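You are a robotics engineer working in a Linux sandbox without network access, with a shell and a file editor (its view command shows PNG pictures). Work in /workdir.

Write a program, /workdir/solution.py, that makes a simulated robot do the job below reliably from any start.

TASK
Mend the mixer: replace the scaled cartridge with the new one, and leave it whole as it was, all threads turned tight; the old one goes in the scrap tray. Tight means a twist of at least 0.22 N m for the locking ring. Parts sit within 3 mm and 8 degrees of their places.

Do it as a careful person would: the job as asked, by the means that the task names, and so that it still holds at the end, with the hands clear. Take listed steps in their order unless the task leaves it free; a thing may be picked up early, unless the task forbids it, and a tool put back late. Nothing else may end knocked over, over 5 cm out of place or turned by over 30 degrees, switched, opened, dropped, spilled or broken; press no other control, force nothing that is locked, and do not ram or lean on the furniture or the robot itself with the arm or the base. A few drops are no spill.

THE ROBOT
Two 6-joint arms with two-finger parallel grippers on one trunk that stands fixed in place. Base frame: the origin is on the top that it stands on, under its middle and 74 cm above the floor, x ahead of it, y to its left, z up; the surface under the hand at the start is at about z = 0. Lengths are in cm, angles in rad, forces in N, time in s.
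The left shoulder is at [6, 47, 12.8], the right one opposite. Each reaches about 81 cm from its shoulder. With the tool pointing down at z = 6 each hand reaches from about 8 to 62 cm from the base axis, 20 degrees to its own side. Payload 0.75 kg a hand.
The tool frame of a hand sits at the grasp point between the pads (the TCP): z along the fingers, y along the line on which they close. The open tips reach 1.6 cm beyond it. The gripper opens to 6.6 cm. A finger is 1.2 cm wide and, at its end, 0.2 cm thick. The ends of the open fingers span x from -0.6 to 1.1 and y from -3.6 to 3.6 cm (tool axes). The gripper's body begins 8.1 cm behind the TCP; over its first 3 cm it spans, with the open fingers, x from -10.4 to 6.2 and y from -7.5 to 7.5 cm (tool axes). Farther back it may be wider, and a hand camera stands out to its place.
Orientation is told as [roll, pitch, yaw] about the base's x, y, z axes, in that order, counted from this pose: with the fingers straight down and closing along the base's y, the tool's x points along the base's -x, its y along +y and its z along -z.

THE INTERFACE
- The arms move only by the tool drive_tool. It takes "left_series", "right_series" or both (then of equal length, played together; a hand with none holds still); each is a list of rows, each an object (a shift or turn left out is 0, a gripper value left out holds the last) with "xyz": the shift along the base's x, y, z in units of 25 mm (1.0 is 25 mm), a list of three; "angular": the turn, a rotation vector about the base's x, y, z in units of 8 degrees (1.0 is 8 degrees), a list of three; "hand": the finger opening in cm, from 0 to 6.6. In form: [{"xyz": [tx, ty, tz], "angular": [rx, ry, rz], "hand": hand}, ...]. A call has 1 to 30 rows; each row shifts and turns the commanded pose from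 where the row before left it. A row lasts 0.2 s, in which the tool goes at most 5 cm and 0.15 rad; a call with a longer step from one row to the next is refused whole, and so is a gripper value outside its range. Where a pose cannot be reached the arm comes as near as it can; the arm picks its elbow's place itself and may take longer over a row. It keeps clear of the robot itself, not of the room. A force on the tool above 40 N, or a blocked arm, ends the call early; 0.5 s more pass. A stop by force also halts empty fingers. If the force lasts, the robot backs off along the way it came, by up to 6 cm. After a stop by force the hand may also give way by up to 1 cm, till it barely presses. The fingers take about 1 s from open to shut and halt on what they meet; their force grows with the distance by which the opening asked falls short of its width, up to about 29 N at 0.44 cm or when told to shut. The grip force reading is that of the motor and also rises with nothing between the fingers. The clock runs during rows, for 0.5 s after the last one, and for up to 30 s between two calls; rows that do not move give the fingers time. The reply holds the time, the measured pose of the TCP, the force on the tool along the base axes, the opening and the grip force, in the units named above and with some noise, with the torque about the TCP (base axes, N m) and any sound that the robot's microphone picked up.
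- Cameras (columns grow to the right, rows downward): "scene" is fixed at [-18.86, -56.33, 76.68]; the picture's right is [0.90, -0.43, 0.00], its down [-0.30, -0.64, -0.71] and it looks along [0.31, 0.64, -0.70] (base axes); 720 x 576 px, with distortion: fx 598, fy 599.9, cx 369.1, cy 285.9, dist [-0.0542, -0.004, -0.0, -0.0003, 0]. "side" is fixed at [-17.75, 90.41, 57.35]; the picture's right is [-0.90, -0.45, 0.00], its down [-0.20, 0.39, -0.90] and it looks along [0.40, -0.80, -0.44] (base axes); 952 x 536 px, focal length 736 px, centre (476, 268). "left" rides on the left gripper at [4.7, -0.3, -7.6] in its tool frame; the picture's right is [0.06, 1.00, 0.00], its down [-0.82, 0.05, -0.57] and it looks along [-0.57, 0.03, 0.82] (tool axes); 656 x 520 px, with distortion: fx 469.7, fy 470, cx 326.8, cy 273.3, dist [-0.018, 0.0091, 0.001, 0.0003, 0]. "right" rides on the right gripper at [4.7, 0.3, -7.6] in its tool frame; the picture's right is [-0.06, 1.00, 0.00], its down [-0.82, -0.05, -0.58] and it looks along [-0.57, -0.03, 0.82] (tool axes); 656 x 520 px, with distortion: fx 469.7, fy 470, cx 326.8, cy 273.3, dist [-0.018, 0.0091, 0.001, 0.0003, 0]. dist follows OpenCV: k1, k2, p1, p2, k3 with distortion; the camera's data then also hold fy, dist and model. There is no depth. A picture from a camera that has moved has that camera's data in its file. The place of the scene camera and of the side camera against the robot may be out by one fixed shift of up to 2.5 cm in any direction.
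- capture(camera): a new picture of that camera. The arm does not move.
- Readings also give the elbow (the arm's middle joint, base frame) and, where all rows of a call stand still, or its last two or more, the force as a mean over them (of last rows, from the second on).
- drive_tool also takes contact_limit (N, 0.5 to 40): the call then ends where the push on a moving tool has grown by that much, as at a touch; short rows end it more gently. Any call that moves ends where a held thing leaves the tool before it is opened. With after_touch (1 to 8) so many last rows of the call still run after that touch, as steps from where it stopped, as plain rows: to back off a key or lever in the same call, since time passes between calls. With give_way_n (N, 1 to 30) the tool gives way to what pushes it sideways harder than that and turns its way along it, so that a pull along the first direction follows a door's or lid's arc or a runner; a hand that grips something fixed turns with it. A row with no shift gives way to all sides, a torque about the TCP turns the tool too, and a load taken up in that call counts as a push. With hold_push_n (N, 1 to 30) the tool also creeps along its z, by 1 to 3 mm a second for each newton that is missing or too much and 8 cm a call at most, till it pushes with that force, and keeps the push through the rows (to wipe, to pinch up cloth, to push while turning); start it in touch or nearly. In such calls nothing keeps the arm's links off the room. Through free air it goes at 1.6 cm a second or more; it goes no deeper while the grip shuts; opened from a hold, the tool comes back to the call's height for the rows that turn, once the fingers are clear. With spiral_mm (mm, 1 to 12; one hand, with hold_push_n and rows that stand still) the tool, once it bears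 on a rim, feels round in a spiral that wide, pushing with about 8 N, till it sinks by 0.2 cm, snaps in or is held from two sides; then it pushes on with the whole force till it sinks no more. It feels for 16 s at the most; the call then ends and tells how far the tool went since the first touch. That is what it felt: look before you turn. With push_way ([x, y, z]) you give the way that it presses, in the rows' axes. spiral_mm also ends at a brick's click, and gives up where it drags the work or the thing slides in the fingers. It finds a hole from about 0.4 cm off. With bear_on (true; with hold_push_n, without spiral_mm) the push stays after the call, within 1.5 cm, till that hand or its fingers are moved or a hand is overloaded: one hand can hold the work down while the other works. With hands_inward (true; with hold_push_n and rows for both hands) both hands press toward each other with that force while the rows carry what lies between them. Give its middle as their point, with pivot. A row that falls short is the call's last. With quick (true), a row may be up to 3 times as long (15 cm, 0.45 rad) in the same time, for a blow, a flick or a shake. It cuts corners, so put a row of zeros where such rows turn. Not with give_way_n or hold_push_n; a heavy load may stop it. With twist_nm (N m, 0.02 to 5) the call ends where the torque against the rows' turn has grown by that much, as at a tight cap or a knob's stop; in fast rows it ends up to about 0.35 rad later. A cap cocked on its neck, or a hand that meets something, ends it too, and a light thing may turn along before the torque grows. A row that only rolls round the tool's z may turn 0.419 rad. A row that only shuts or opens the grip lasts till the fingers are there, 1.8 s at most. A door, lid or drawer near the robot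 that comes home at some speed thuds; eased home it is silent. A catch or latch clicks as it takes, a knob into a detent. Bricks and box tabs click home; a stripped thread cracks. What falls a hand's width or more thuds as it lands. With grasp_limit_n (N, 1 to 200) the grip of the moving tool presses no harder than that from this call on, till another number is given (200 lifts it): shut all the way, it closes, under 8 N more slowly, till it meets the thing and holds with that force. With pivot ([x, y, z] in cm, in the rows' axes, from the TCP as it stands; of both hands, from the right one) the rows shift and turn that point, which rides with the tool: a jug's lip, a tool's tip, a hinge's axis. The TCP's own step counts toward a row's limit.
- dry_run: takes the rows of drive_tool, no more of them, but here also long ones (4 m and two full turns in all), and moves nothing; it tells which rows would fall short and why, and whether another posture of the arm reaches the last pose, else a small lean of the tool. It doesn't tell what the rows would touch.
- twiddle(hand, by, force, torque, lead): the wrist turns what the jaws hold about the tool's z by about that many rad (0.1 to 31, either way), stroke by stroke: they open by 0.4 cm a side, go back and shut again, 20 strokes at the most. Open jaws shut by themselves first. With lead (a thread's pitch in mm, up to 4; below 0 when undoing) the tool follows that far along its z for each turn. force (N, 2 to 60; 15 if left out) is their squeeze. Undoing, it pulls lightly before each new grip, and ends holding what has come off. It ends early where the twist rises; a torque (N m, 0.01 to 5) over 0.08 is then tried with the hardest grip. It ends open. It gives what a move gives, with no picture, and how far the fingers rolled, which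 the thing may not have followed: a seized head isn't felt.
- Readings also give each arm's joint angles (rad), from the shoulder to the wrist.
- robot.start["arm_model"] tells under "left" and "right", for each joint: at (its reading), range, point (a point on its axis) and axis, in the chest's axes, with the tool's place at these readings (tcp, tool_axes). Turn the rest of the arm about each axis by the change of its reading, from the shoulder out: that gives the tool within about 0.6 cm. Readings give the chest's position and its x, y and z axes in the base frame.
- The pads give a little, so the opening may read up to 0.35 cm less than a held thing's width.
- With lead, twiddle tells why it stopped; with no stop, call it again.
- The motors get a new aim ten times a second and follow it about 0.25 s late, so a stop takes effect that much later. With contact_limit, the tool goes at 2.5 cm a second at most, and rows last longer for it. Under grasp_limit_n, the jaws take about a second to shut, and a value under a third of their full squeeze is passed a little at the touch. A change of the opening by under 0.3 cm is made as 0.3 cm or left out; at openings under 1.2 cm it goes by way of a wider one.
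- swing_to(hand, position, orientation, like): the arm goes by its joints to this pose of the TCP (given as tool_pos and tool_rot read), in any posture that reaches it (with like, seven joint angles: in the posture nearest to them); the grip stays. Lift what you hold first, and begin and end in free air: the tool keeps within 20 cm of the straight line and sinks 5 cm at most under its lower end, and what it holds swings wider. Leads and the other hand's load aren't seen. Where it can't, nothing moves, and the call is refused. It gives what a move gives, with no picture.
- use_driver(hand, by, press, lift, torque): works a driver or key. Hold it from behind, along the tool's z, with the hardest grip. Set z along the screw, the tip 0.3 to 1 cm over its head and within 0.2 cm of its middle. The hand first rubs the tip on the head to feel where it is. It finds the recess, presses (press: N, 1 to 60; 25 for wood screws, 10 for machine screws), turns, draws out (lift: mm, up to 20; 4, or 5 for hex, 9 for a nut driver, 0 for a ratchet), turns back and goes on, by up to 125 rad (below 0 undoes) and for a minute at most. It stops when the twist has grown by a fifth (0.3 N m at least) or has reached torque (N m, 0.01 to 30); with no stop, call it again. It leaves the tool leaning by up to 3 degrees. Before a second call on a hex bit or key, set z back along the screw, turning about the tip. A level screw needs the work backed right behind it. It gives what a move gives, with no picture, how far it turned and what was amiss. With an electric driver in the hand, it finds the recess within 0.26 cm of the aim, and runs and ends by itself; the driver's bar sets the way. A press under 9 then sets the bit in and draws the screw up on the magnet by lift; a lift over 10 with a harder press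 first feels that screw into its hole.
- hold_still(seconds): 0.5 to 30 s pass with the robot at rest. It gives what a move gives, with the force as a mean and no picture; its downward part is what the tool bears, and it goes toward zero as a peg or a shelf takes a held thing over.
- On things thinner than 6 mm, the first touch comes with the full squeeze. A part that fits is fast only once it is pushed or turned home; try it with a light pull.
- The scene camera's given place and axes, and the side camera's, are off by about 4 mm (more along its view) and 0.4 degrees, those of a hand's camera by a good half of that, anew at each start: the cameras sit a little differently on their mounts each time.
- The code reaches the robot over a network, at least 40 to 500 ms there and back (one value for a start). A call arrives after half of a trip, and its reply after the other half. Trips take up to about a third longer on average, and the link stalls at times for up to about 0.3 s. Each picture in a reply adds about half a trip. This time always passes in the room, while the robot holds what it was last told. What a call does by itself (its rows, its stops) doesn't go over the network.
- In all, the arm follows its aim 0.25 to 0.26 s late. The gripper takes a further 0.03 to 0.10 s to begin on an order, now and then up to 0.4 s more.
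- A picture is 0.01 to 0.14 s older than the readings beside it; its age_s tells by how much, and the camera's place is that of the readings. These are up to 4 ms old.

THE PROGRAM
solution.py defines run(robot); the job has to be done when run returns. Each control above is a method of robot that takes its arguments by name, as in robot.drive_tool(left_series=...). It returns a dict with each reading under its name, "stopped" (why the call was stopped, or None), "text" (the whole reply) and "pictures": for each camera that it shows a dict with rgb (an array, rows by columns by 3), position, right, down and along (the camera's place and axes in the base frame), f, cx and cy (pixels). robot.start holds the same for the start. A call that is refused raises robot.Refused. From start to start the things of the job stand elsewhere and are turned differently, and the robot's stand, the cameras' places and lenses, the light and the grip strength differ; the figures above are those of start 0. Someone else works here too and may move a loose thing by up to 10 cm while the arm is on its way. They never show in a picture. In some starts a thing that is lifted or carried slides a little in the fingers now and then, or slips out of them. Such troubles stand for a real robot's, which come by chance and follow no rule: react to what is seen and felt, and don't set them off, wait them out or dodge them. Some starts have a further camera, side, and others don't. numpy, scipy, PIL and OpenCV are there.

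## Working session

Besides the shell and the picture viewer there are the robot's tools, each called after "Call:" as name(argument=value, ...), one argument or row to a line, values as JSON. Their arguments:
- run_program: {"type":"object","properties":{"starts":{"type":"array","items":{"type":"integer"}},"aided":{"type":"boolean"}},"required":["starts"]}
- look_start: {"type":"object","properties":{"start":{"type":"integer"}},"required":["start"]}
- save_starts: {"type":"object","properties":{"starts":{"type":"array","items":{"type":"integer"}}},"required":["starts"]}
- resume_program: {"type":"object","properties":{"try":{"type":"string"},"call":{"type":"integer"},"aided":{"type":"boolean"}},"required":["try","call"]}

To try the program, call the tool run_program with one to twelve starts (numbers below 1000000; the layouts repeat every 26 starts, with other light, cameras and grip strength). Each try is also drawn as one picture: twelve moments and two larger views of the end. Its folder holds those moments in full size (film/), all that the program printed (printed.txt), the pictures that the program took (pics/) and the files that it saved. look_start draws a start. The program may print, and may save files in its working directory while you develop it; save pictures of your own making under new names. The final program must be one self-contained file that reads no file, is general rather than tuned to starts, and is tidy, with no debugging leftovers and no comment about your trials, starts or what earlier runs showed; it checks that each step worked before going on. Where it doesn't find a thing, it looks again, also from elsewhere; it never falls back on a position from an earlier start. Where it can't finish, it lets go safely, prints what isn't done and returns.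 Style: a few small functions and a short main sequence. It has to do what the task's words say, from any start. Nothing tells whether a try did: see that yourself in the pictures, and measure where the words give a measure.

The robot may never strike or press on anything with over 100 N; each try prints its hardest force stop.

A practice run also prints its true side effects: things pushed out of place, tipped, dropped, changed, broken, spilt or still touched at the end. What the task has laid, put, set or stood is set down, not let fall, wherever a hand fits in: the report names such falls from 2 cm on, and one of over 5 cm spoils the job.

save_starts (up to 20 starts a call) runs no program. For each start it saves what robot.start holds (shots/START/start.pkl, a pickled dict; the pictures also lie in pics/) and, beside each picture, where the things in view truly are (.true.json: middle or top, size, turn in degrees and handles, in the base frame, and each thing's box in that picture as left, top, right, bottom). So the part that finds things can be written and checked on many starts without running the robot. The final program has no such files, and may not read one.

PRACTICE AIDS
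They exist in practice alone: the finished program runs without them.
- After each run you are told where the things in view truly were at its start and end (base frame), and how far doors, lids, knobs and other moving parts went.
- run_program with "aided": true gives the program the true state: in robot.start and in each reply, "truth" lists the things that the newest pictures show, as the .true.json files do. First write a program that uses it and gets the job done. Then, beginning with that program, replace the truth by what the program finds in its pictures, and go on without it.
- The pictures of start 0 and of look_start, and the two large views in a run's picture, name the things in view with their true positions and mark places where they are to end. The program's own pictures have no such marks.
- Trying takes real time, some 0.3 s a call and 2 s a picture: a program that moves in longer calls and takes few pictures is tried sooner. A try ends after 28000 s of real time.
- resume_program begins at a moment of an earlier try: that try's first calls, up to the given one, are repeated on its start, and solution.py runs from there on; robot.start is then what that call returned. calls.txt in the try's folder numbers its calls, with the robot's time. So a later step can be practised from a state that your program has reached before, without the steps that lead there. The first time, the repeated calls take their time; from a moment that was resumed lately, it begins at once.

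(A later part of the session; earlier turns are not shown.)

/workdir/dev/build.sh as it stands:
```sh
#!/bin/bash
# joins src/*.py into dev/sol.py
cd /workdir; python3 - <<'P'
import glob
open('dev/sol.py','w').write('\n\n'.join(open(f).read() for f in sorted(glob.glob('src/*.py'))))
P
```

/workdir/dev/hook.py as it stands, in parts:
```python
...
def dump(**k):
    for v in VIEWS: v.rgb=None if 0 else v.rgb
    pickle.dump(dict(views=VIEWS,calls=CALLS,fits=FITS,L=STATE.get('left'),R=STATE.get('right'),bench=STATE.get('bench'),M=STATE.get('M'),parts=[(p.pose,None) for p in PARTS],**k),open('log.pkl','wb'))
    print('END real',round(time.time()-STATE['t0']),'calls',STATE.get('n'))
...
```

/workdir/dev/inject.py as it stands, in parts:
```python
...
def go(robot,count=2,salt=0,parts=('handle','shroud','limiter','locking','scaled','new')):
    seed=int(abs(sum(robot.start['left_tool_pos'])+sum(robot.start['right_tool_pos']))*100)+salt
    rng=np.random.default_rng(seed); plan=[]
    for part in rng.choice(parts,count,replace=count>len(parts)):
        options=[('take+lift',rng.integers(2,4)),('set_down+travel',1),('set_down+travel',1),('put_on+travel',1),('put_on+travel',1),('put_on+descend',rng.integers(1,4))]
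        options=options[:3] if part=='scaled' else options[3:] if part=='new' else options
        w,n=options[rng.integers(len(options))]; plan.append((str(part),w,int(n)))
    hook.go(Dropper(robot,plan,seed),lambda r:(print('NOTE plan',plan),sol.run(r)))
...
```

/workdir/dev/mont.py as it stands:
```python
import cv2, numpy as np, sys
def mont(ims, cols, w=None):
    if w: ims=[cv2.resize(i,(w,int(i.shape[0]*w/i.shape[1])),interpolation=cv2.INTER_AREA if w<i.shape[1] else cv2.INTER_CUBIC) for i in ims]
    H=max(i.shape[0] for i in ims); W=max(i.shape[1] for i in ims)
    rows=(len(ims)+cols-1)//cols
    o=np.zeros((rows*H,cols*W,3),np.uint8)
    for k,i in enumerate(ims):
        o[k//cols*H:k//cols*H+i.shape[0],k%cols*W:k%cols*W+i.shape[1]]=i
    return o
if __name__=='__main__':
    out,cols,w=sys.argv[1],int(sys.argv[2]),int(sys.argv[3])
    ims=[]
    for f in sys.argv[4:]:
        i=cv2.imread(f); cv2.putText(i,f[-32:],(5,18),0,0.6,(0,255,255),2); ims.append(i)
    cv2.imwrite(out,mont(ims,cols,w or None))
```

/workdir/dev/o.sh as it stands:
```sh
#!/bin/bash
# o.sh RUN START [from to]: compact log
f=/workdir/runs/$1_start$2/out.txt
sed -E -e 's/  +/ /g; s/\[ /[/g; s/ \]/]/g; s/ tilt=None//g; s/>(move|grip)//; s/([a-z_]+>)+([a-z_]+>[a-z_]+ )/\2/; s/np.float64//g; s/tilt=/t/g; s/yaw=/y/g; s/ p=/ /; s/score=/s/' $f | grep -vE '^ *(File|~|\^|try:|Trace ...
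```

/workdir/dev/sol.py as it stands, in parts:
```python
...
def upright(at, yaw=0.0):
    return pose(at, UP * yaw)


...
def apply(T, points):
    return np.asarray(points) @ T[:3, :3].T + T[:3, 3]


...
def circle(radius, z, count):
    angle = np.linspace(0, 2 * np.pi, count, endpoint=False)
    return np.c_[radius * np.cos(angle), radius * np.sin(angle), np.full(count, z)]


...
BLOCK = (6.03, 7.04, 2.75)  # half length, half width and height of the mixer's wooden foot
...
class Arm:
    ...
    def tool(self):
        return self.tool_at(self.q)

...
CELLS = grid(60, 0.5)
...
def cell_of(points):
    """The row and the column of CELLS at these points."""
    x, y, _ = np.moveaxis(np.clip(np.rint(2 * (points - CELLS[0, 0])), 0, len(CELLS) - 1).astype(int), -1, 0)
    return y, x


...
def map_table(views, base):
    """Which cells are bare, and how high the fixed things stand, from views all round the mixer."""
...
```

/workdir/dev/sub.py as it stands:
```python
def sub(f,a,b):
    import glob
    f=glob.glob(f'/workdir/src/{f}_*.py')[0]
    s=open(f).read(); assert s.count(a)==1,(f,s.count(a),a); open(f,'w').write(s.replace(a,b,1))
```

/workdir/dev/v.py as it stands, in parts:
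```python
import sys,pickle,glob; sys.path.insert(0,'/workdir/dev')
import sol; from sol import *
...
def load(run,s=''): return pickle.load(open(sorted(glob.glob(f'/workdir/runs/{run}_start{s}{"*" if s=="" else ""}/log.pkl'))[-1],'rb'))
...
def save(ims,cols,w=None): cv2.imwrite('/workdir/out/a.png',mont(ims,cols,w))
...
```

View /workdir/out/a.png

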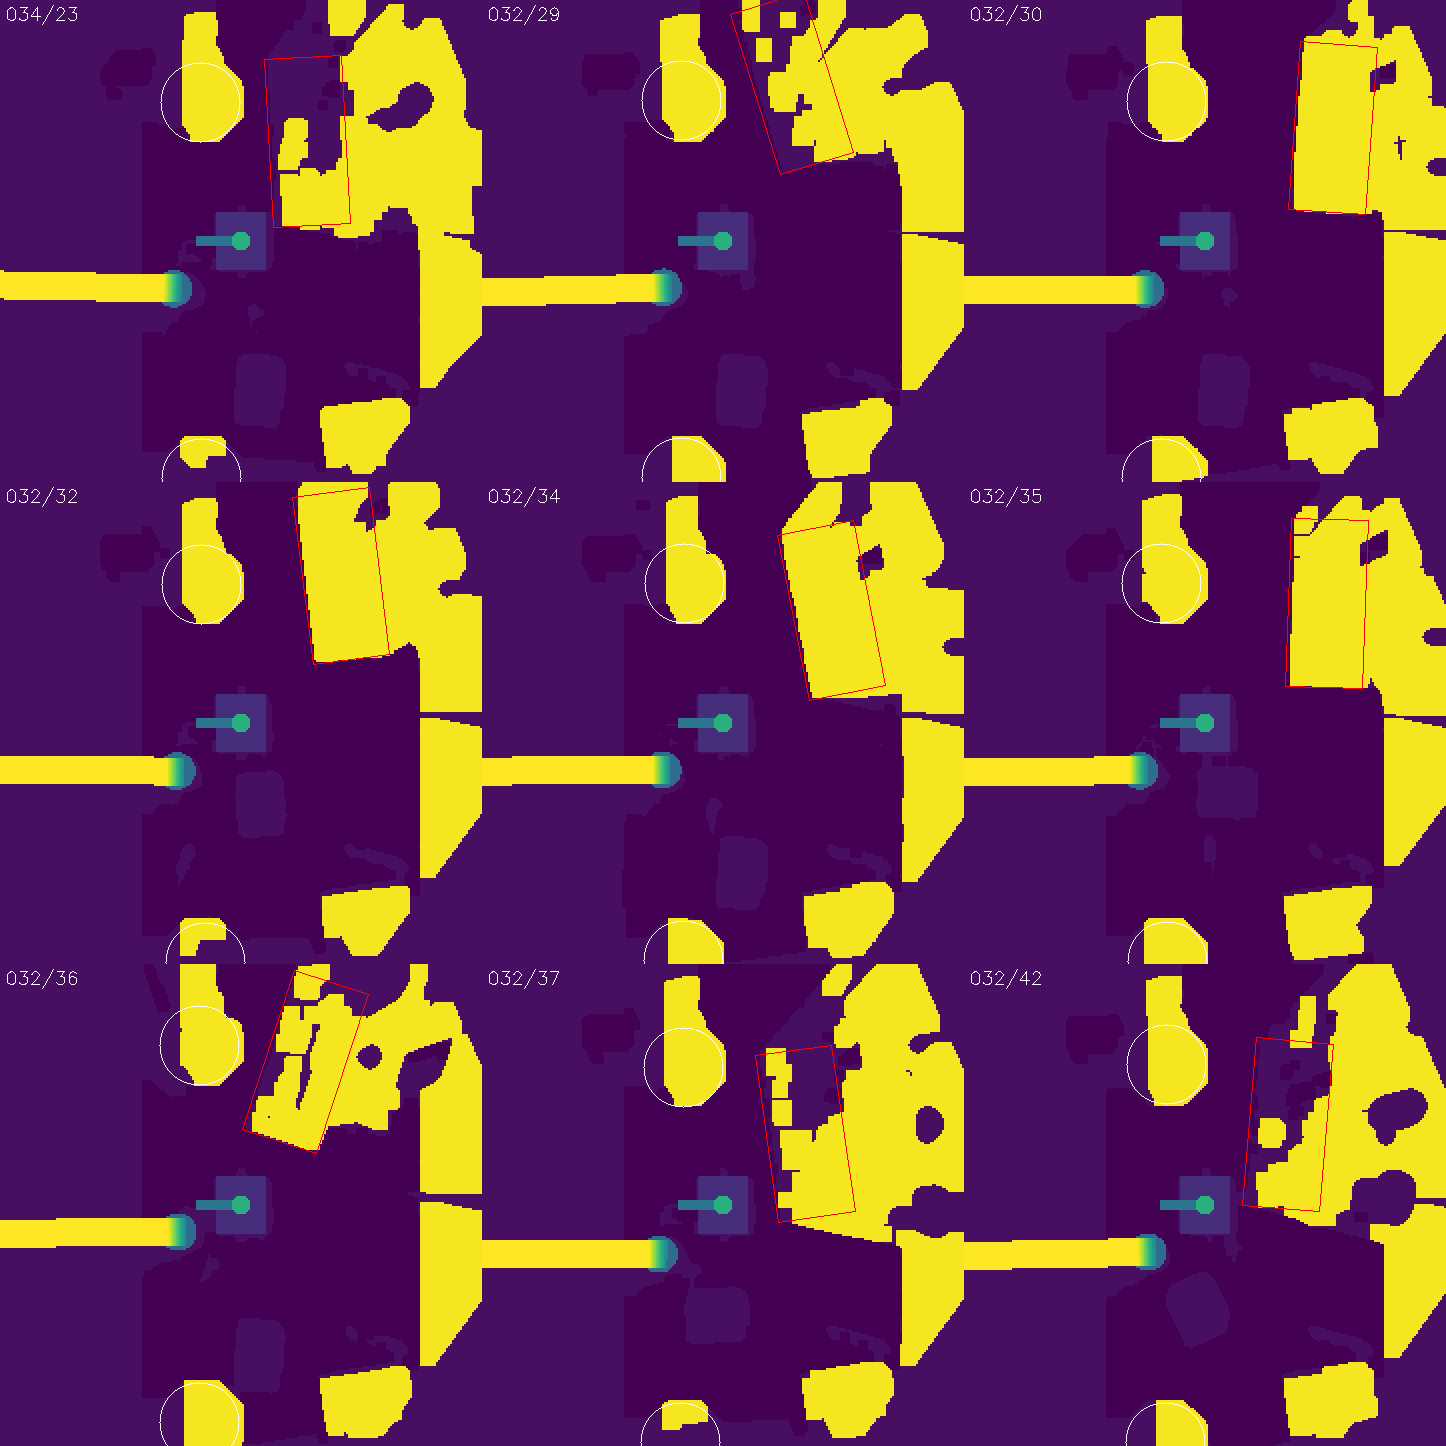

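```bash
cd /workdir; for f in runs/0{2,3}*/out.txt; do if grep -q "Once more" $f && ! grep -q "DROP\|NOTE plan" $f; then echo "== $f"; grep -B1 "Once more" $f | grep -v "^--" | cut -c1-330; fi; done | tail -70
```

```text
Once more, as the new cartridge is no longer there.
   refine  v83 [-10.85  -3.83  -0.01] yaw=85.7 tilt=[-0.1 -0. ] up=1.0 score=0.00
Once more, as the new cartridge is no longer there.
   refine  v87 [-10.87  -3.86   0.02] yaw=86.5 tilt=[-0.3 -0. ] up=1.0 score=0.00
Once more, as the new cartridge is no longer there.
   refine  v91 [-10.86  -3.82  -0.03] yaw=87.5 tilt=[-0.2  0. ] up=1.0 score=0.00
Once more, as the new cartridge is no longer there.
   refine  v95 [-10.86  -3.85  -0.05] yaw=75.9 tilt=[-0.1 -0.1] up=1.0 score=0.00
Once more, as the new cartridge is no longer there.
   refine  v99 [-10.81  -3.82  -0.01] yaw=88.7 tilt=[ 0.  -0.2] up=1.0 score=0.00
Once more, as the new cartridge is no longer there.
   refine  v103 [-10.86  -3.87  -0.03] yaw=86.3 tilt=[-0.2  0. ] up=1.0 score=0.00
Once more, as the new cartridge is no longer there.
   refine  v107 [-10.87  -3.85   0.  ] yaw=84.8 tilt=[-0.2  0.1] up=1.0 score=0.00
Once more, as the new cartridge is no longer there.
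   refine  v111 [-10.87  -3.86  -0.02] yaw=87.1 tilt=[-0.2  0.1] up=1.0 score=0.00
Once more, as the new cartridge is no longer there.
   refine  v115 [-10.85  -3.87  -0.02] yaw=87.2 tilt=[-0.2  0. ] up=1.0 score=0.00
Once more, as the new cartridge is no longer there.
   refine  v119 [-10.88  -3.86  -0.03] yaw=85.1 tilt=[-0.2  0. ] up=1.0 score=0.00
Once more, as the new cartridge is no longer there.
   refine  v123 [-10.86  -3.86  -0.03] yaw=85.5 tilt=[-0.2  0.1] up=1.0 score=0.00
Once more, as the new cartridge is no longer there.
   refine  v127 [-10.87  -3.86  -0.01] yaw=86.6 tilt=[-0.2  0. ] up=1.0 score=0.00
Once more, as the new cartridge is no longer there.
   refine  v131 [-10.86  -3.88  -0.02] yaw=86.5 tilt=[-0.2  0.1] up=1.0 score=0.00
Once more, as the new cartridge is no longer there.
== runs/029_start4/out.txt
   refine  v64 [ 3.07 14.81  0.16] yaw=1.1 tilt=[-0.3  0. ] up=1.0 score=0.05
Once more, as the heat limiter is no longer there.
== runs/031_start26/out.txt
   refine  v72 [11.93  3.01 -0.14] yaw=-0.5 tilt=[-0.1  0.2] up=1.0 score=0.07
Once more, as the shroud is no longer there.
== runs/031_start29/out.txt
#313 r 522 scrap>take>reach_for>close_on>descend>steer>move p=[ -3.07 -12.89   5.8 ] tilt=[-0.2  0.8] yaw=-0 F=[ 2.2  7.  -0.7] Tz=0.0 w=3.6  
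Once more, as the fingers missed the scaled cartridge.
   refine  v74 [13.62 -0.09 -0.19] yaw=-0.2 tilt=[-0.1  0.1] up=1.0 score=0.07
Once more, as the shroud is no longer there.
   refine  v87 [ 5.88 -4.14  4.89] yaw=179.8 tilt=[-57.3   0.2] up=0.0 score=0.31
Once more, as the shroud is no longer there.
   refine  v89 [ 6.22 -3.83  5.17] yaw=178.9 tilt=[-57.3   1.1] up=0.0 score=0.32
Once more, as the shroud is no longer there.
   refine  v118 [5.98 5.42 4.95] yaw=-177.8 tilt=[-57.3  -2.2] up=-0.0 score=0.28
Once more, as the shroud is no longer there.
#655 l 1342 refit>take>reach_for>move p=[-4.98  4.66 12.45] tilt=[24.   2.2] yaw=-179 F=[ 0.5  0.4 -4.3] Tz=-0.02 w=6.6  
Once more, as the hand met something on its way to the shroud.
== runs/031_start31/out.txt
   refine  v64 [ 13.71 -12.14   0.01] yaw=-0.1 tilt=[-0.2  0.1] up=1.0 score=0.03
Once more, as the heat limiter is no longer there.
== runs/031_start39/out.txt
   refine  v70 [-2.74 13.1  -0.01] yaw=-44.7 tilt=[ 0.1 -0.1] up=1.0 score=0.09
Once more, as the shroud is no longer there.
== runs/031_start41/out.txt
#214 l 411 remove>take>lift>move p=[ 0.17 -0.05 16.83] tilt=[-0.2  0.7] yaw=89 F=[ 1.2 -2.1  0.3] Tz=-0.07 w=0.7 foot=[ 0.08 -0.13 12.78] {'stopped': 'stopped in row 1 (left hand): the held thing left the tool; the commanded pose is now the measured one'} T: sca [ 0.05  0.   10.2 ] yaw=0 tilt=0
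Once more, as the locking ring has slid down in the fingers.
#215 l 414 set_aside>set_down>travel p=[-0.9   0.86 21.34] tilt=[-0.   0.2] yaw=80 F=[ 0.2 -0.4 -0.2] Tz=-0.07 w=0.0 foot=[-1.    0.76 17.29] {'stopped': 'stopped in row 4 (left hand): the held thing left the tool; the commanded pose is now the measured one'} T: ring [ 0.   0.  11.6] yaw=-137 tilt=0 | sca [-0.05  0.   10.2 ] yaw
Once more, as the locking ring has slipped out of the fingers.
#254 l 500 remove>take>unscrew>roll p=[ 2.6   1.25 14.38] tilt=[1.9 2.8] yaw=-138 F=[ 0.4 -0.6  0.7] Tz=0.04 w=0.0 foot=[ 2.63  1.21 11.72] {'stopped': 'stopped in row 15 (left hand): the held thing left the tool; the commanded pose is now the measured one'} T: ring [ 0.   0.  11.6] yaw=-166 tilt=0
Once more, as the locking ring has slipped out of the fingers.
== runs/031_start44/out.txt
   refine  v56 [-1.52  1.19 15.36] yaw=-0.4 tilt=[ 1.1 -0.7] up=1.0 score=0.21
Once more, as the new cartridge is askew in the fingers.
   refine  v65 [-1.39 13.85 -0.05] yaw=-168.8 tilt=[ 0.1 -0. ] up=1.0 score=0.06
Once more, as the locking ring is no longer there.
== runs/032_start29/out.txt
   refine  v70 [13.59  0.13 -0.16] yaw=-0.3 tilt=[-0.1  0.1] up=1.0 score=0.07
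Once more, as the shroud is no longer there.
== runs/032_start32/out.txt
   refine  v72 [13.54  6.39 -0.01] yaw=-48.6 tilt=[0. 0.] up=1.0 score=0.03
Once more, as the handle is no longer there.
```

```bash
cd /workdir; W=220 dev/o.sh 031 41 205 262 | grep -v "VIEW" | sed 's/remove>take>//' | grep -v "locate"
```

```text
#205 l 393 regrip>close_on [-0.01 0.12 14.16] t[-0. 0.5] y122 F=[-2.6 4.8 0.2] Tz=0.0 w=3.88 
#206 l 400 unscrew>roll [0.3 -0.2 14.27] t[0.2 0.] y-34 F=[1.4 -2.6 0.1] Tz=-0.12 w=3.88 foot=[0.24 -0.07 11.72] T: ring [0. 0. 11.7] y101 t0
#207 l 404 unscrew>roll [0.14 0.1 14.21] t[-0.1 0.9] y89 F=[0.5 2.7 1.5] Tz=-0.15 w=3.88 foot=[0.06 0.02 11.66] T: ring [0. -0.1 11.7] y-137 t1
#208 l 405 unscrew>push [0.14 0.1 14.22] t[-0.1 0.8] y89 F=[-0.4 3. -2.9] Tz=-0.1 w=3.88 foot=[0.06 0.02 11.67] T: ring [0. -0.1 11.7] y-136 t1
#209 l 406 unscrew>push [0.14 0.1 14.38] t[-0.2 1.] y89 F=[0. 2.8 -4.] Tz=-0.08 w=3.88 foot=[0.07 0.02 11.83] T: ring [0. -0.1 11.8] y-136 t1
#210 l 407 unscrew>push [0.13 0.07 14.63] t[-0.2 1.] y89 F=[-0.2 1.3 -5.2] Tz=-0.07 w=3.88 foot=[0.06 -0.01 12.08] T: ring [0. -0.1 12.] y-136 t1 | sca [-0.05 0. 10.2] y0 t1
#211 l 408 unscrew>push [0.16 0. 14.85] t[-0.3 1.] y89 F=[-0.7 0.3 -4.9] Tz=-0.1 w=3.88 foot=[0.07 -0.08 12.3] T: ring [0. -0.1 12.3] y-136 t1 | sca [-0.05 -0.1 10.2] y0 t1
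#212 l 409 take>lift [0.18 -0.01 15.31] t[-0.3 1.2] y89 F=[0. -0.2 -5.8] Tz=-0.1 w=3.88 foot=[0.09 -0.08 12.75] T: ring [0. -0.1 12.7] y-136 t2 | sca [-0.05 0. 10.2] y0 t0
#213 l 410 take>lift [0.15 -0.05 16.61] t[-0.3 1.] y89 F=[0.4 -0.2 -3.6] Tz=-0.09 w=3.53 foot=[0.07 -0.13 14.05] T: ring [0. 0. 11.6] y-136 t0
#214 l 411 take>lift [0.17 -0.05 16.83] t[-0.2 0.7] y89 F=[1.2 -2.1 0.3] Tz=-0.07 w=0.7 foot=[0.08 -0.13 12.78] {'stopped': 'stopped in row 1 (left hand): the held thing left the tool; the commanded pose is now the measu
Once more, as the locking ring has slid down in the fingers.
#215 l 414 set_down>travel [-0.9 0.86 21.34] t[-0. 0.2] y80 F=[0.2 -0.4 -0.2] Tz=-0.07 w=0.0 foot=[-1. 0.76 17.29] {'stopped': 'stopped in row 4 (left hand): the held thing left the tool; the commanded pose is now the me
Once more, as the locking ring has slipped out of the fingers.
#216 l 420 look_from>travel [-4.09 12.19 25.32] t[-0.8 1.6] y-74 F=[2.1 -4.1 2.8] Tz=0.11 w=6.61 
#218 l 428 look_from>travel [-0.96 1.35 24.99] t[1.8 -1.2] y136 F=[-2.5 6.8 -5.] Tz=0.08 w=6.61 
#220 l 432 look_from>travel [-0.74 0.48 24.93] t[-0.4 0.8] y-165 F=[-2.9 6.6 -4.9] Tz=-0.1 w=6.61 
#222 l 435 look_from>travel [-0.66 0.48 24.93] t[-1. 0.6] y-104 F=[-0.4 1. -1.6] Tz=-0.11 w=6.61 
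#224 l 439 look_from>travel [-0.51 0.74 24.97] t[-0.9 -0.8] y-45 F=[3.1 -8.7 3.2] Tz=-0.13 w=6.61 
#226 l 442 look_from>travel [-0.65 0.93 25.08] t[-0. -1.2] y15 F=[1.5 -4. 0.6] Tz=-0.07 w=6.61 
#228 l 445 look_from>travel [-0.97 0.92 24.95] t[1.1 -0.8] y74 F=[2. -6.3 2.9] Tz=-0.12 w=6.61 
#230 l 460 look_from>travel [-0.67 1.94 21.3] t[-0.4 1.6] y-73 F=[1. -4.2 2.7] Tz=0.09 w=6.61 
#232 l 464 look_from>travel [-0.37 1.91 20.73] t[-0. 0.5] y-74 F=[1.2 -6.8 2.8] Tz=0.1 w=6.61 
 best_grasp [0. 0.]
#234 l 469 reach_for>travel [-0.04 0.4 19.02] t[-0.2 -2.6] y-1 F=[0.1 -0.3 3.2] Tz=-0.1 w=5.92 
 refine v48 [-0.07 0.02 11.75] y-0.0 t[-0.1 -0.2] up=1.0 s0.91
#236 l 471 descend>steer [0.03 0.37 17.84] t[0. 0.6] y0 F=[-2. 5.7 -4.] Tz=-0.12 w=5.92 
#237 l 472 steer>push [-0.07 0.21 17.58] t[-0. 0.8] y0 F=[-0.3 7.6 -2.] Tz=-0.04 w=5.92 
#238 l 473 steer>push [-0.05 -0.21 17.25] t[0.1 0.4] y0 F=[-0.5 3.6 0.5] Tz=-0.07 w=5.92 
#239 l 474 steer>push [-0.04 -0.21 16.51] t[0.2 -0.1] y0 F=[0.8 -0.9 3.4] Tz=-0.08 w=5.92 
#240 l 475 steer>push [-0.06 -0.11 15.67] t[0.2 -0.1] y0 F=[0.7 -0.9 2.7] Tz=0.0 w=5.92 
 refine v49 [-0.08 0.01 11.71] y-0.0 t[0.1 -0.3] up=1.0 s0.85
#242 l 477 steer>push [-0.06 -0.02 15.15] t[0.2 -0.1] y0 F=[-0.5 -1.4 3.1] Tz=0.04 w=5.92 
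#243 l 478 steer>push [-0.09 -0.03 14.58] t[0.2 -0.1] y0 F=[0.2 -0.4 3.1] Tz=0.06 w=5.92 
#244 l 478 steer>push [-0.11 0.06 14.16] t[0.2 -0.1] y0 F=[0.9 -1.3 3.4] Tz=0.03 w=5.92 
#245 l 480 reach_for>close_on [-0.1 -0.07 14.11] t[0.3 -0.4] y0 F=[-0.3 0.3 3.2] Tz=0.06 w=3.88 
#246 l 481 unscrew>regrip [-0.12 0.03 14.02] t[0.2 -0.] y0 F=[-0.8 0.8 1.5] Tz=0.04 w=5.35 
#247 l 488 regrip>roll [0.1 0.07 13.43] t[2.2 0.9] y157 F=[1.8 -8.1 0.9] Tz=0.13 w=5.35 
#248 l 490 regrip>roll [-0.01 0.01 13.45] t[2. 0.4] y123 F=[1.1 -7.6 1.5] Tz=0.09 w=5.35 
#249 l 491 settle>steer [-0.24 0.3 13.72] t[-0.1 0.4] y122 F=[-0.5 0.3 -4.5] Tz=0.09 w=5.35 
#250 l 492 steer>push [-0.08 0.05 14.35] t[-0.1 -0.] y122 F=[-2.4 3. -3.8] Tz=0.09 w=5.35 
#251 l 493 steer>push [0.01 0. 14.38] t[-0.1 -0.2] y122 F=[-2.2 1.7 -0.9] Tz=0.1 w=5.35 
#252 l 494 steer>push [0.07 -0.21 14.39] t[0.2 -0.8] y122 F=[-0.3 -0.7 0.5] Tz=0.01 w=5.35 
#253 l 496 regrip>close_on [0.16 -0.07 14.36] t[0.1 -0.5] y122 F=[-2. 1.1 1.7] Tz=0.08 w=3.92 
#254 l 500 unscrew>roll [2.6 1.25 14.38] t[1.9 2.8] y-138 F=[0.4 -0.6 0.7] Tz=0.04 w=0.0 foot=[2.63 1.21 11.72] {'stopped': 'stopped in row 15 (left hand): the held thing left the tool; the commanded pose is now the meas
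Once more, as the locking ring has slipped out of the fingers.
#255 l 504 look_from>travel [1.99 3. 20.99] t[0.7 1.] y-70 F=[2.6 -5. 3.2] Tz=-0.14 w=6.61 
#257 l 508 look_from>travel [-0.36 2.07 21.] t[0.4 -0.3] y-73 F=[2. -6.3 2.4] Tz=0.02 w=6.61 
 best_grasp [0. 0.]
#259 l 513 reach_for>travel [-0.01 0.24 18.76] t[-0.3 0.7] y-1 F=[0.4 -1.4 3.5] Tz=-0.06 w=5.92 
 refine v52 [-0.07 -0.01 11.73] y0.0 t[0.1 0.3] up=1.0 s0.90
#261 l 514 steer>push [0.03 0.13 18.12] t[-0.4 0.7] y-0 F=[0.1 -0.5 3.7] Tz=-0.07 w=5.92 
#262 l 516 steer>push [0.02 -0.01 17.44] t[-0.4 0.7] y-0 F=[1.4 -0.5 3.] Tz=-0.08 w=5.92 
```

```bash
cd /workdir; python3 - <<'E'
import sys; sys.path.insert(0,'dev')
from sub import sub
sub('e','''    strange = (plain < 0.5).filled(False) & (distance_transform_edt(~block & ~yellow) > 4) & (pole > 8) & (ahead > 1)
    mast = (abs(aside) < 3.5) & (ahead < 2), 19 - 3.5 * ahead  # the robot's own, which leans back
    things = [mast, (binary_opening(strange, np.ones((8, 8))), 27),
              (np.hypot(x, y) < 2.3, 17), ((x < 0) & (x > -11.5) & (abs(y) < 1.5), 10), (pole < 4.7, 9),
              (block, BLOCK[2]), (~bare, 0)]
''','''    strange = ~bare & ~plain.mask & (distance_transform_edt(~block & ~yellow) > 4) & (pole > 8) & (ahead > 1)
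    large = binary_closing(binary_opening(strange, np.ones((8, 8))), np.ones((13, 13)))
    depth = maximum_filter1d(distance_transform_edt(large, (9, 0.5)), 25, 0)
    leaflet = large, np.minimum(3 + 1.4 * depth, 27)  # it leans away from the robot
    mast = (abs(aside) < 3.5) & (ahead < 2), 19 - 3.5 * ahead  # the robot's own, which leans back
    things = [mast, leaflet, (np.hypot(x, y) < 2.3, 17), ((x < 0) & (x > -11.5) & (abs(y) < 1.5), 10), (pole < 4.7, 9),
              (block, BLOCK[2]), (~bare, 0)]
''')
sub('a','from scipy.ndimage import binary_opening, distance_transform_edt, label, map_coordinates','from scipy.ndimage import binary_closing, binary_opening, distance_transform_edt, label, map_coordinates, maximum_filter1d')
E
dev/build.sh
cat > dev/hm.py <<'E'
import sys; sys.path.insert(0,'/workdir/dev')
from v import *
import os
ims=[]
files=sum((sorted(glob.glob(f'/workdir/runs/{r}_start*/log.pkl')) for r in sys.argv[1:]),[])
for f in files:
    a=f.split('/')[-2]; c=f'/workdir/out/hm_{a}.pkl'
    if not os.path.exists(c):
        log=pickle.load(open(f,'rb')); b=log['bench']
        V=[v for v in log['views'] if v.tag.startswith('survey') and v.arm.side=='left']; V=[v for v in V if v.tag!='survey' ]
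        pickle.dump((V,b.left.base,log['M'],log['start'],b.left.shoulder),open(c,'wb'))
    V,base,M,start,sh=pickle.load(open(c,'rb'))
    V=[v for v in V if abs(v.tool[2,3]-21)>.9 or norm(v.tool[:2,3])>2]
    bare,h=map_table(V,base)
    im=cv2.applyColorMap(np.clip((h+1)*9,0,255).astype(np.uint8),cv2.COLORMAP_VIRIDIS); im=cv2.resize(im,None,fx=2,fy=2,interpolation=cv2.INTER_NEAREST)
    px=lambda p:(int((p[0]+60)*4),int((p[1]+60)*4))
    for o in start:
        if 'leaflet' in o['name']:
            T=upright(np.array(o['centre'])-M,np.radians(o['yaw'])); P=apply(T,np.array([[1,1,0],[1,-1,0],[-1,-1,0],[-1,1,0]])*o['size']/2)
            cv2.polylines(im,[np.array([px(p) for p in P])],True,(0,0,255),1)
            l=apply(inv(T),CELLS); inside=(abs(l[...,0])<20.5)&(abs(l[...,1])<9.2)&(l[...,0]>-12); true=(l[...,1]+9.65)*26.5/19.3
            d=(h-true)[inside]; print(a,len(V),o['centre'][:2],o['yaw'],'diff pct',np.percentile(d,[1,10,50,90]).round(1))
    cv2.circle(im,px(sh),40,(255,255,255),1)
    im=im[::-1][:330,130:].copy(); cv2.putText(im,a,(5,20),0,.6,(255,255,255),1); ims.append(im)
save(ims,5)
E
python3 dev/hm.py 031 032 034
```

```text
031_start18 14 [43.9, 39.5] -83.0 diff pct [1.3 3.5 4.1 4.5]
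031_start26 13 [46.0, 37.6] -86.0 diff pct [1.3 3.  3.5 3.9]
031_start27 13 [40.0, 49.9] -79.0 diff pct [-2.1  2.9  3.8  4.3]
031_start28 13 [36.4, 51.8] -85.0 diff pct [1.2 3.  3.5 3.9]
031_start29 17 [33.6, 51.7] -73.0 diff pct [-1.7  2.9  5.1  6. ]
031_start31 13 [37.1, 32.0] -91.0 diff pct [-24.2 -16.    1.    2.8]
031_start33 16 [32.1, 36.9] -88.0 diff pct [ 1.3  2.8  3.4 19.2]
031_start38 13 [41.7, 48.4] -105.0 diff pct [1.2 2.2 5.1 5.9]
031_start39 14 [39.9, 37.9] -110.0 diff pct [0.8 1.9 6.  7.2]
031_start40 13 [33.1, 43.2] -77.0 diff pct [ 1.3  3.6  5.3 20. ]
031_start41 13 [40.3, 32.8] -99.0 diff pct [1.2 2.7 4.1 4.7]
031_start44 13 [43.9, 39.5] -83.0 diff pct [1.3 3.5 4.  4.4]
032_start29 17 [33.6, 51.7] -73.0 diff pct [-1.7  3.2  5.2  6.1]
032_start30 13 [48.2, 40.4] -94.0 diff pct [0.3 2.8 3.5 3.8]
032_start32 13 [41.3, 49.0] -83.0 diff pct [1.4 3.5 4.1 4.5]
032_start34 13 [43.4, 40.3] -79.0 diff pct [1.4 3.6 4.8 5.3]
032_start35 13 [46.7, 42.1] -92.0 diff pct [-1.7  2.3  2.9  3.3]
032_start36 12 [32.4, 43.0] -108.0 diff pct [ 1.   2.   5.7 20.9]
032_start37 13 [36.8, 30.1] -82.0 diff pct [-2.   2.4  3.5  4.1]
032_start42 14 [37.0, 32.3] -95.0 diff pct [-3.4  1.   2.8  3.5]
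032_start43 13 [35.8, 37.3] -80.0 diff pct [-1.6  3.4  4.2  4.6]
032_start45 11 [35.2, 41.2] -80.0 diff pct [1.4 3.5 4.5 5. ]
032_start52 16 [46.0, 37.6] -86.0 diff pct [1.3 3.1 3.6 3.9]
032_start53 14 [40.0, 49.9] -79.0 diff pct [-6.   1.3  3.1  4. ]
034_start23 13 [32.8, 37.2] -87.0 diff pct [1.3 2.8 3.2 7.7]
```

View /workdir/out/a.png

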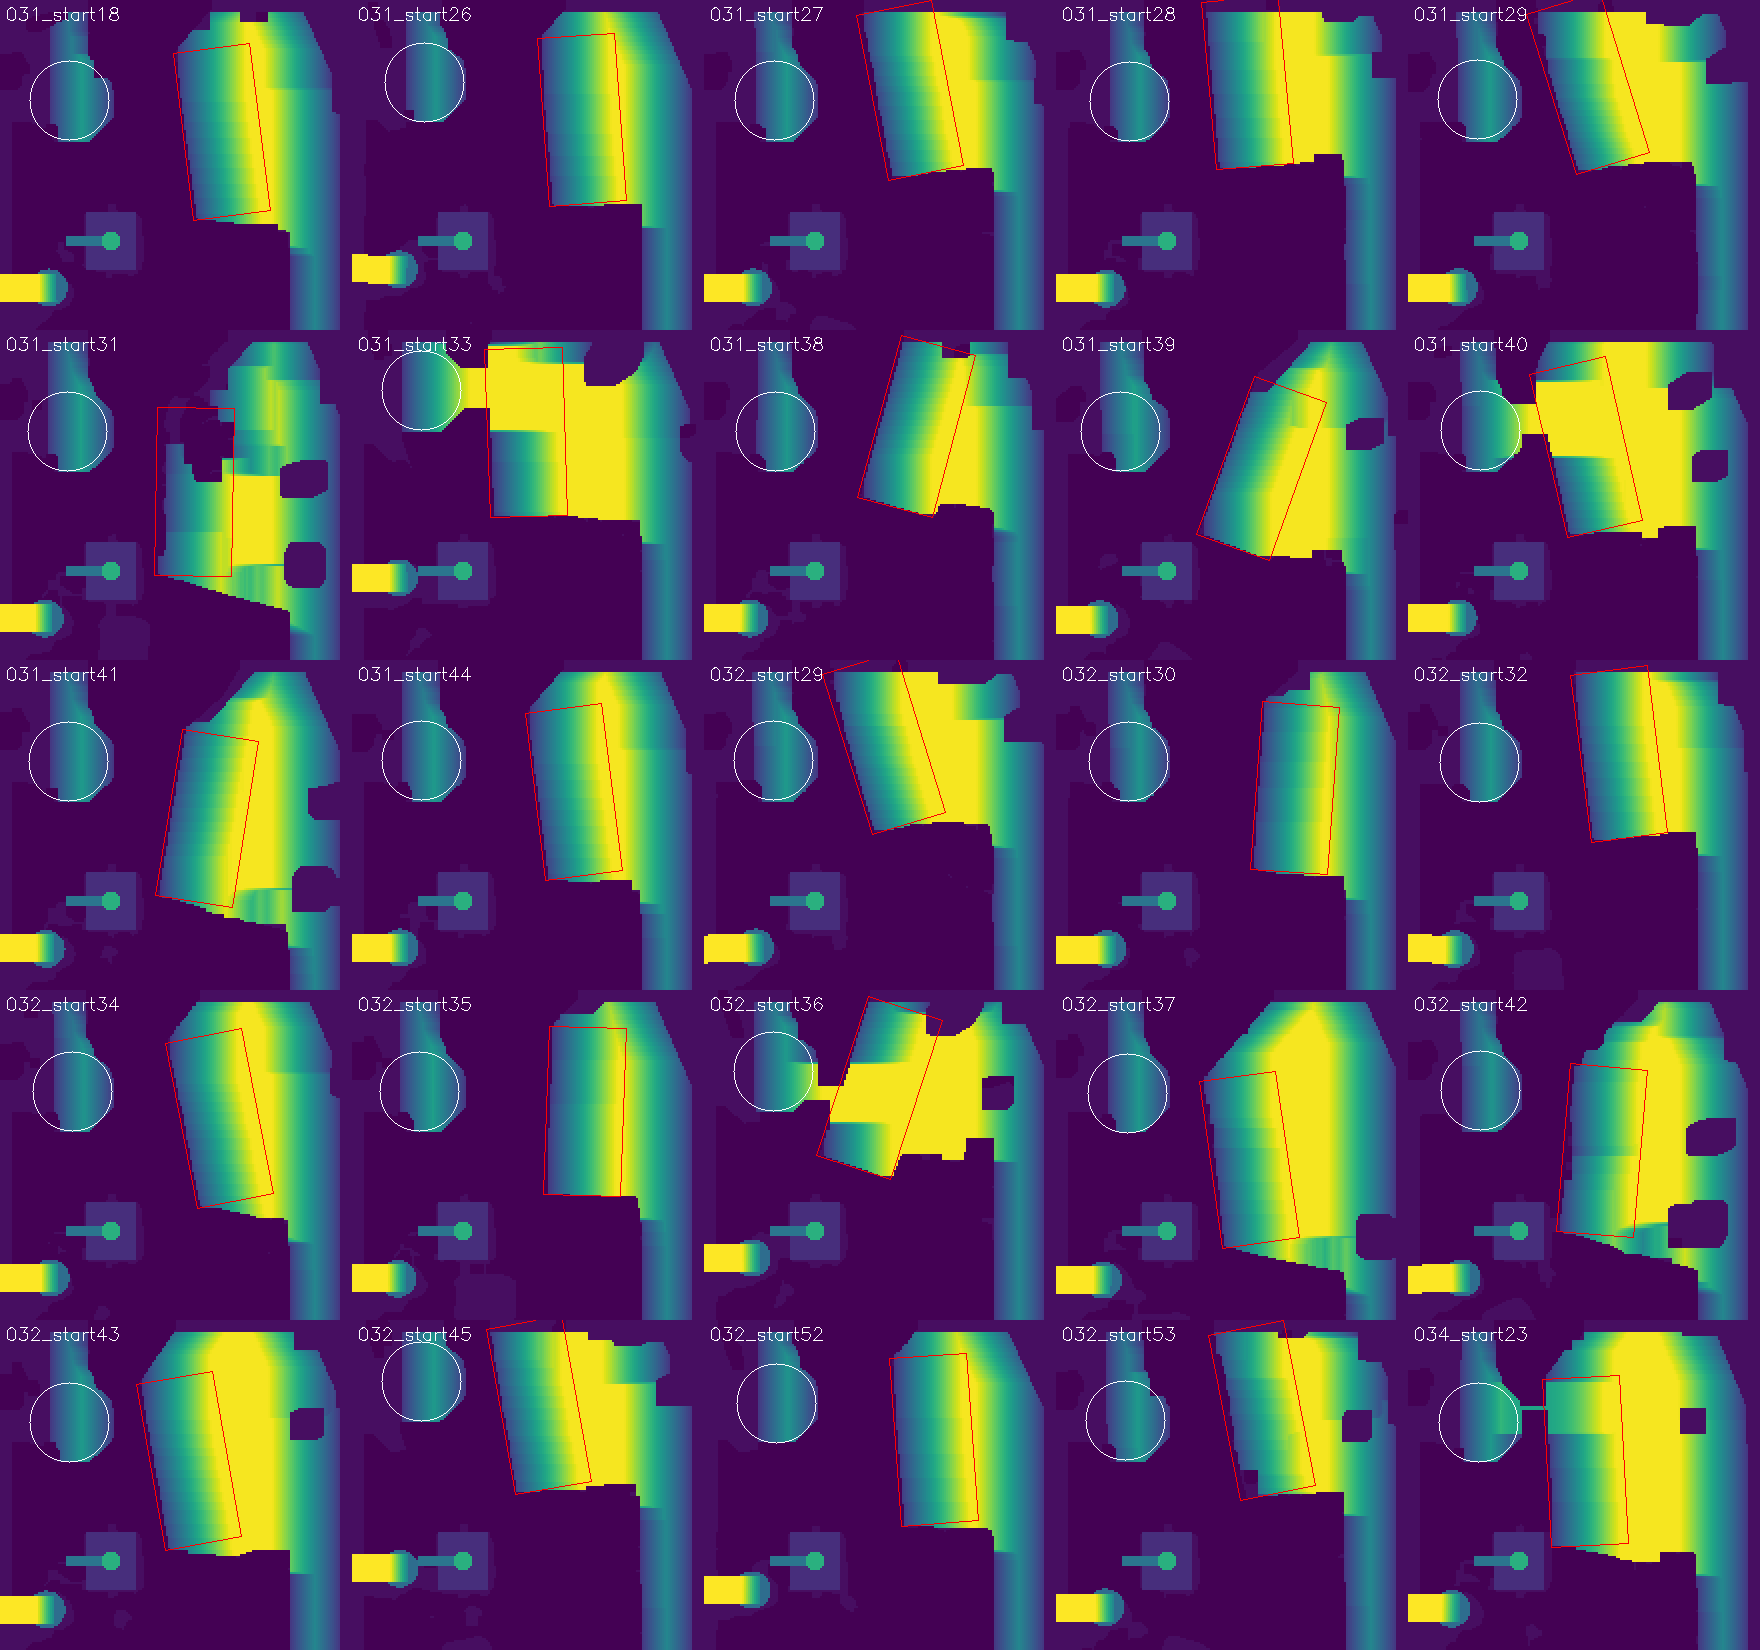

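```bash
cd /workdir; python3 - <<'E'
import sys; sys.path.insert(0,'dev')
from sub import sub
sub('e','np.ones((13, 13))','np.ones((9, 9))')
sub('e','''        return places[(abs(outside) > 0.9) & (apart > 2) & (self.height[cell_of(places)] < 20)]''',
'''        low = (self.height[cell_of(places)] < 6) | (norm(places[:, :2], axis=1) < 12)
        return places[(abs(outside) > 0.9) & (apart > 2) & low]''')
sub('a','from scipy.ndimage import binary_closing, binary_opening, distance_transform_edt, label, map_coordinates, maximum_filter1d','from scipy.ndimage import (binary_closing, binary_opening, distance_transform_edt, label, map_coordinates,\n                           maximum_filter1d)')
E
dev/build.sh; python3 dev/hm.py 031 032 034 | awk '{print $1,$(NF-3),$(NF-2),$(NF-1),$NF}' | paste - - -; grep -B2 "slip\|slid" runs/032*/out.txt | cut -c1-260
```

```text
031_start18 [1.3 3.5 4.1 4.5]	031_start26 [1.3 3. 3.5 3.9]	031_start27 [-2.1 2.9 3.8 4.3]
031_start28 [1.2 3. 3.5 3.9]	031_start29 2.9 5.1 6. ]	031_start31 [-24.2 -16.7 1. 2.8]
031_start33 [1.3 2.8 3.2 3.6]	031_start38 [1.2 2.2 5. 5.8]	031_start39 [0.8 1.9 6. 7.2]
031_start40 [1.3 3.5 4.9 5.4]	031_start41 [1.2 2.7 4.1 4.7]	031_start44 [1.3 3.5 4. 4.4]
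032_start29 [-1.7 3.2 5.2 6.1]	032_start30 [1.3 2.8 3.5 3.8]	032_start32 [1.4 3.5 4.1 4.5]
032_start34 [1.4 3.6 4.8 5.3]	032_start35 [-1.7 2.3 2.9 3.3]	032_start36 [1. 2. 5.5 6.5]
032_start37 [-2. 2.4 3.5 4.1]	032_start42 [-20.9 -3.5 2.6 3.5]	032_start43 [-1.6 3.4 4.2 4.6]
032_start45 3.5 4.5 5. ]	032_start52 [1.3 3.1 3.6 3.9]	032_start53 1.3 3.1 4. ]
034_start23 [1.1 2.8 3.2 3.6]		
```

```bash
cd /workdir; python3 - <<'E'
import sys; sys.path.insert(0,'dev')
from sub import sub
sub('e','np.ones((9, 9))','np.ones((13, 13))')
E
dev/build.sh; cat > solution.py <<'E'
import sys; sys.path.insert(0,'/workdir/dev')
import inject
def run(robot): inject.go(robot,2,11)
E
```

```text
(no output)
```

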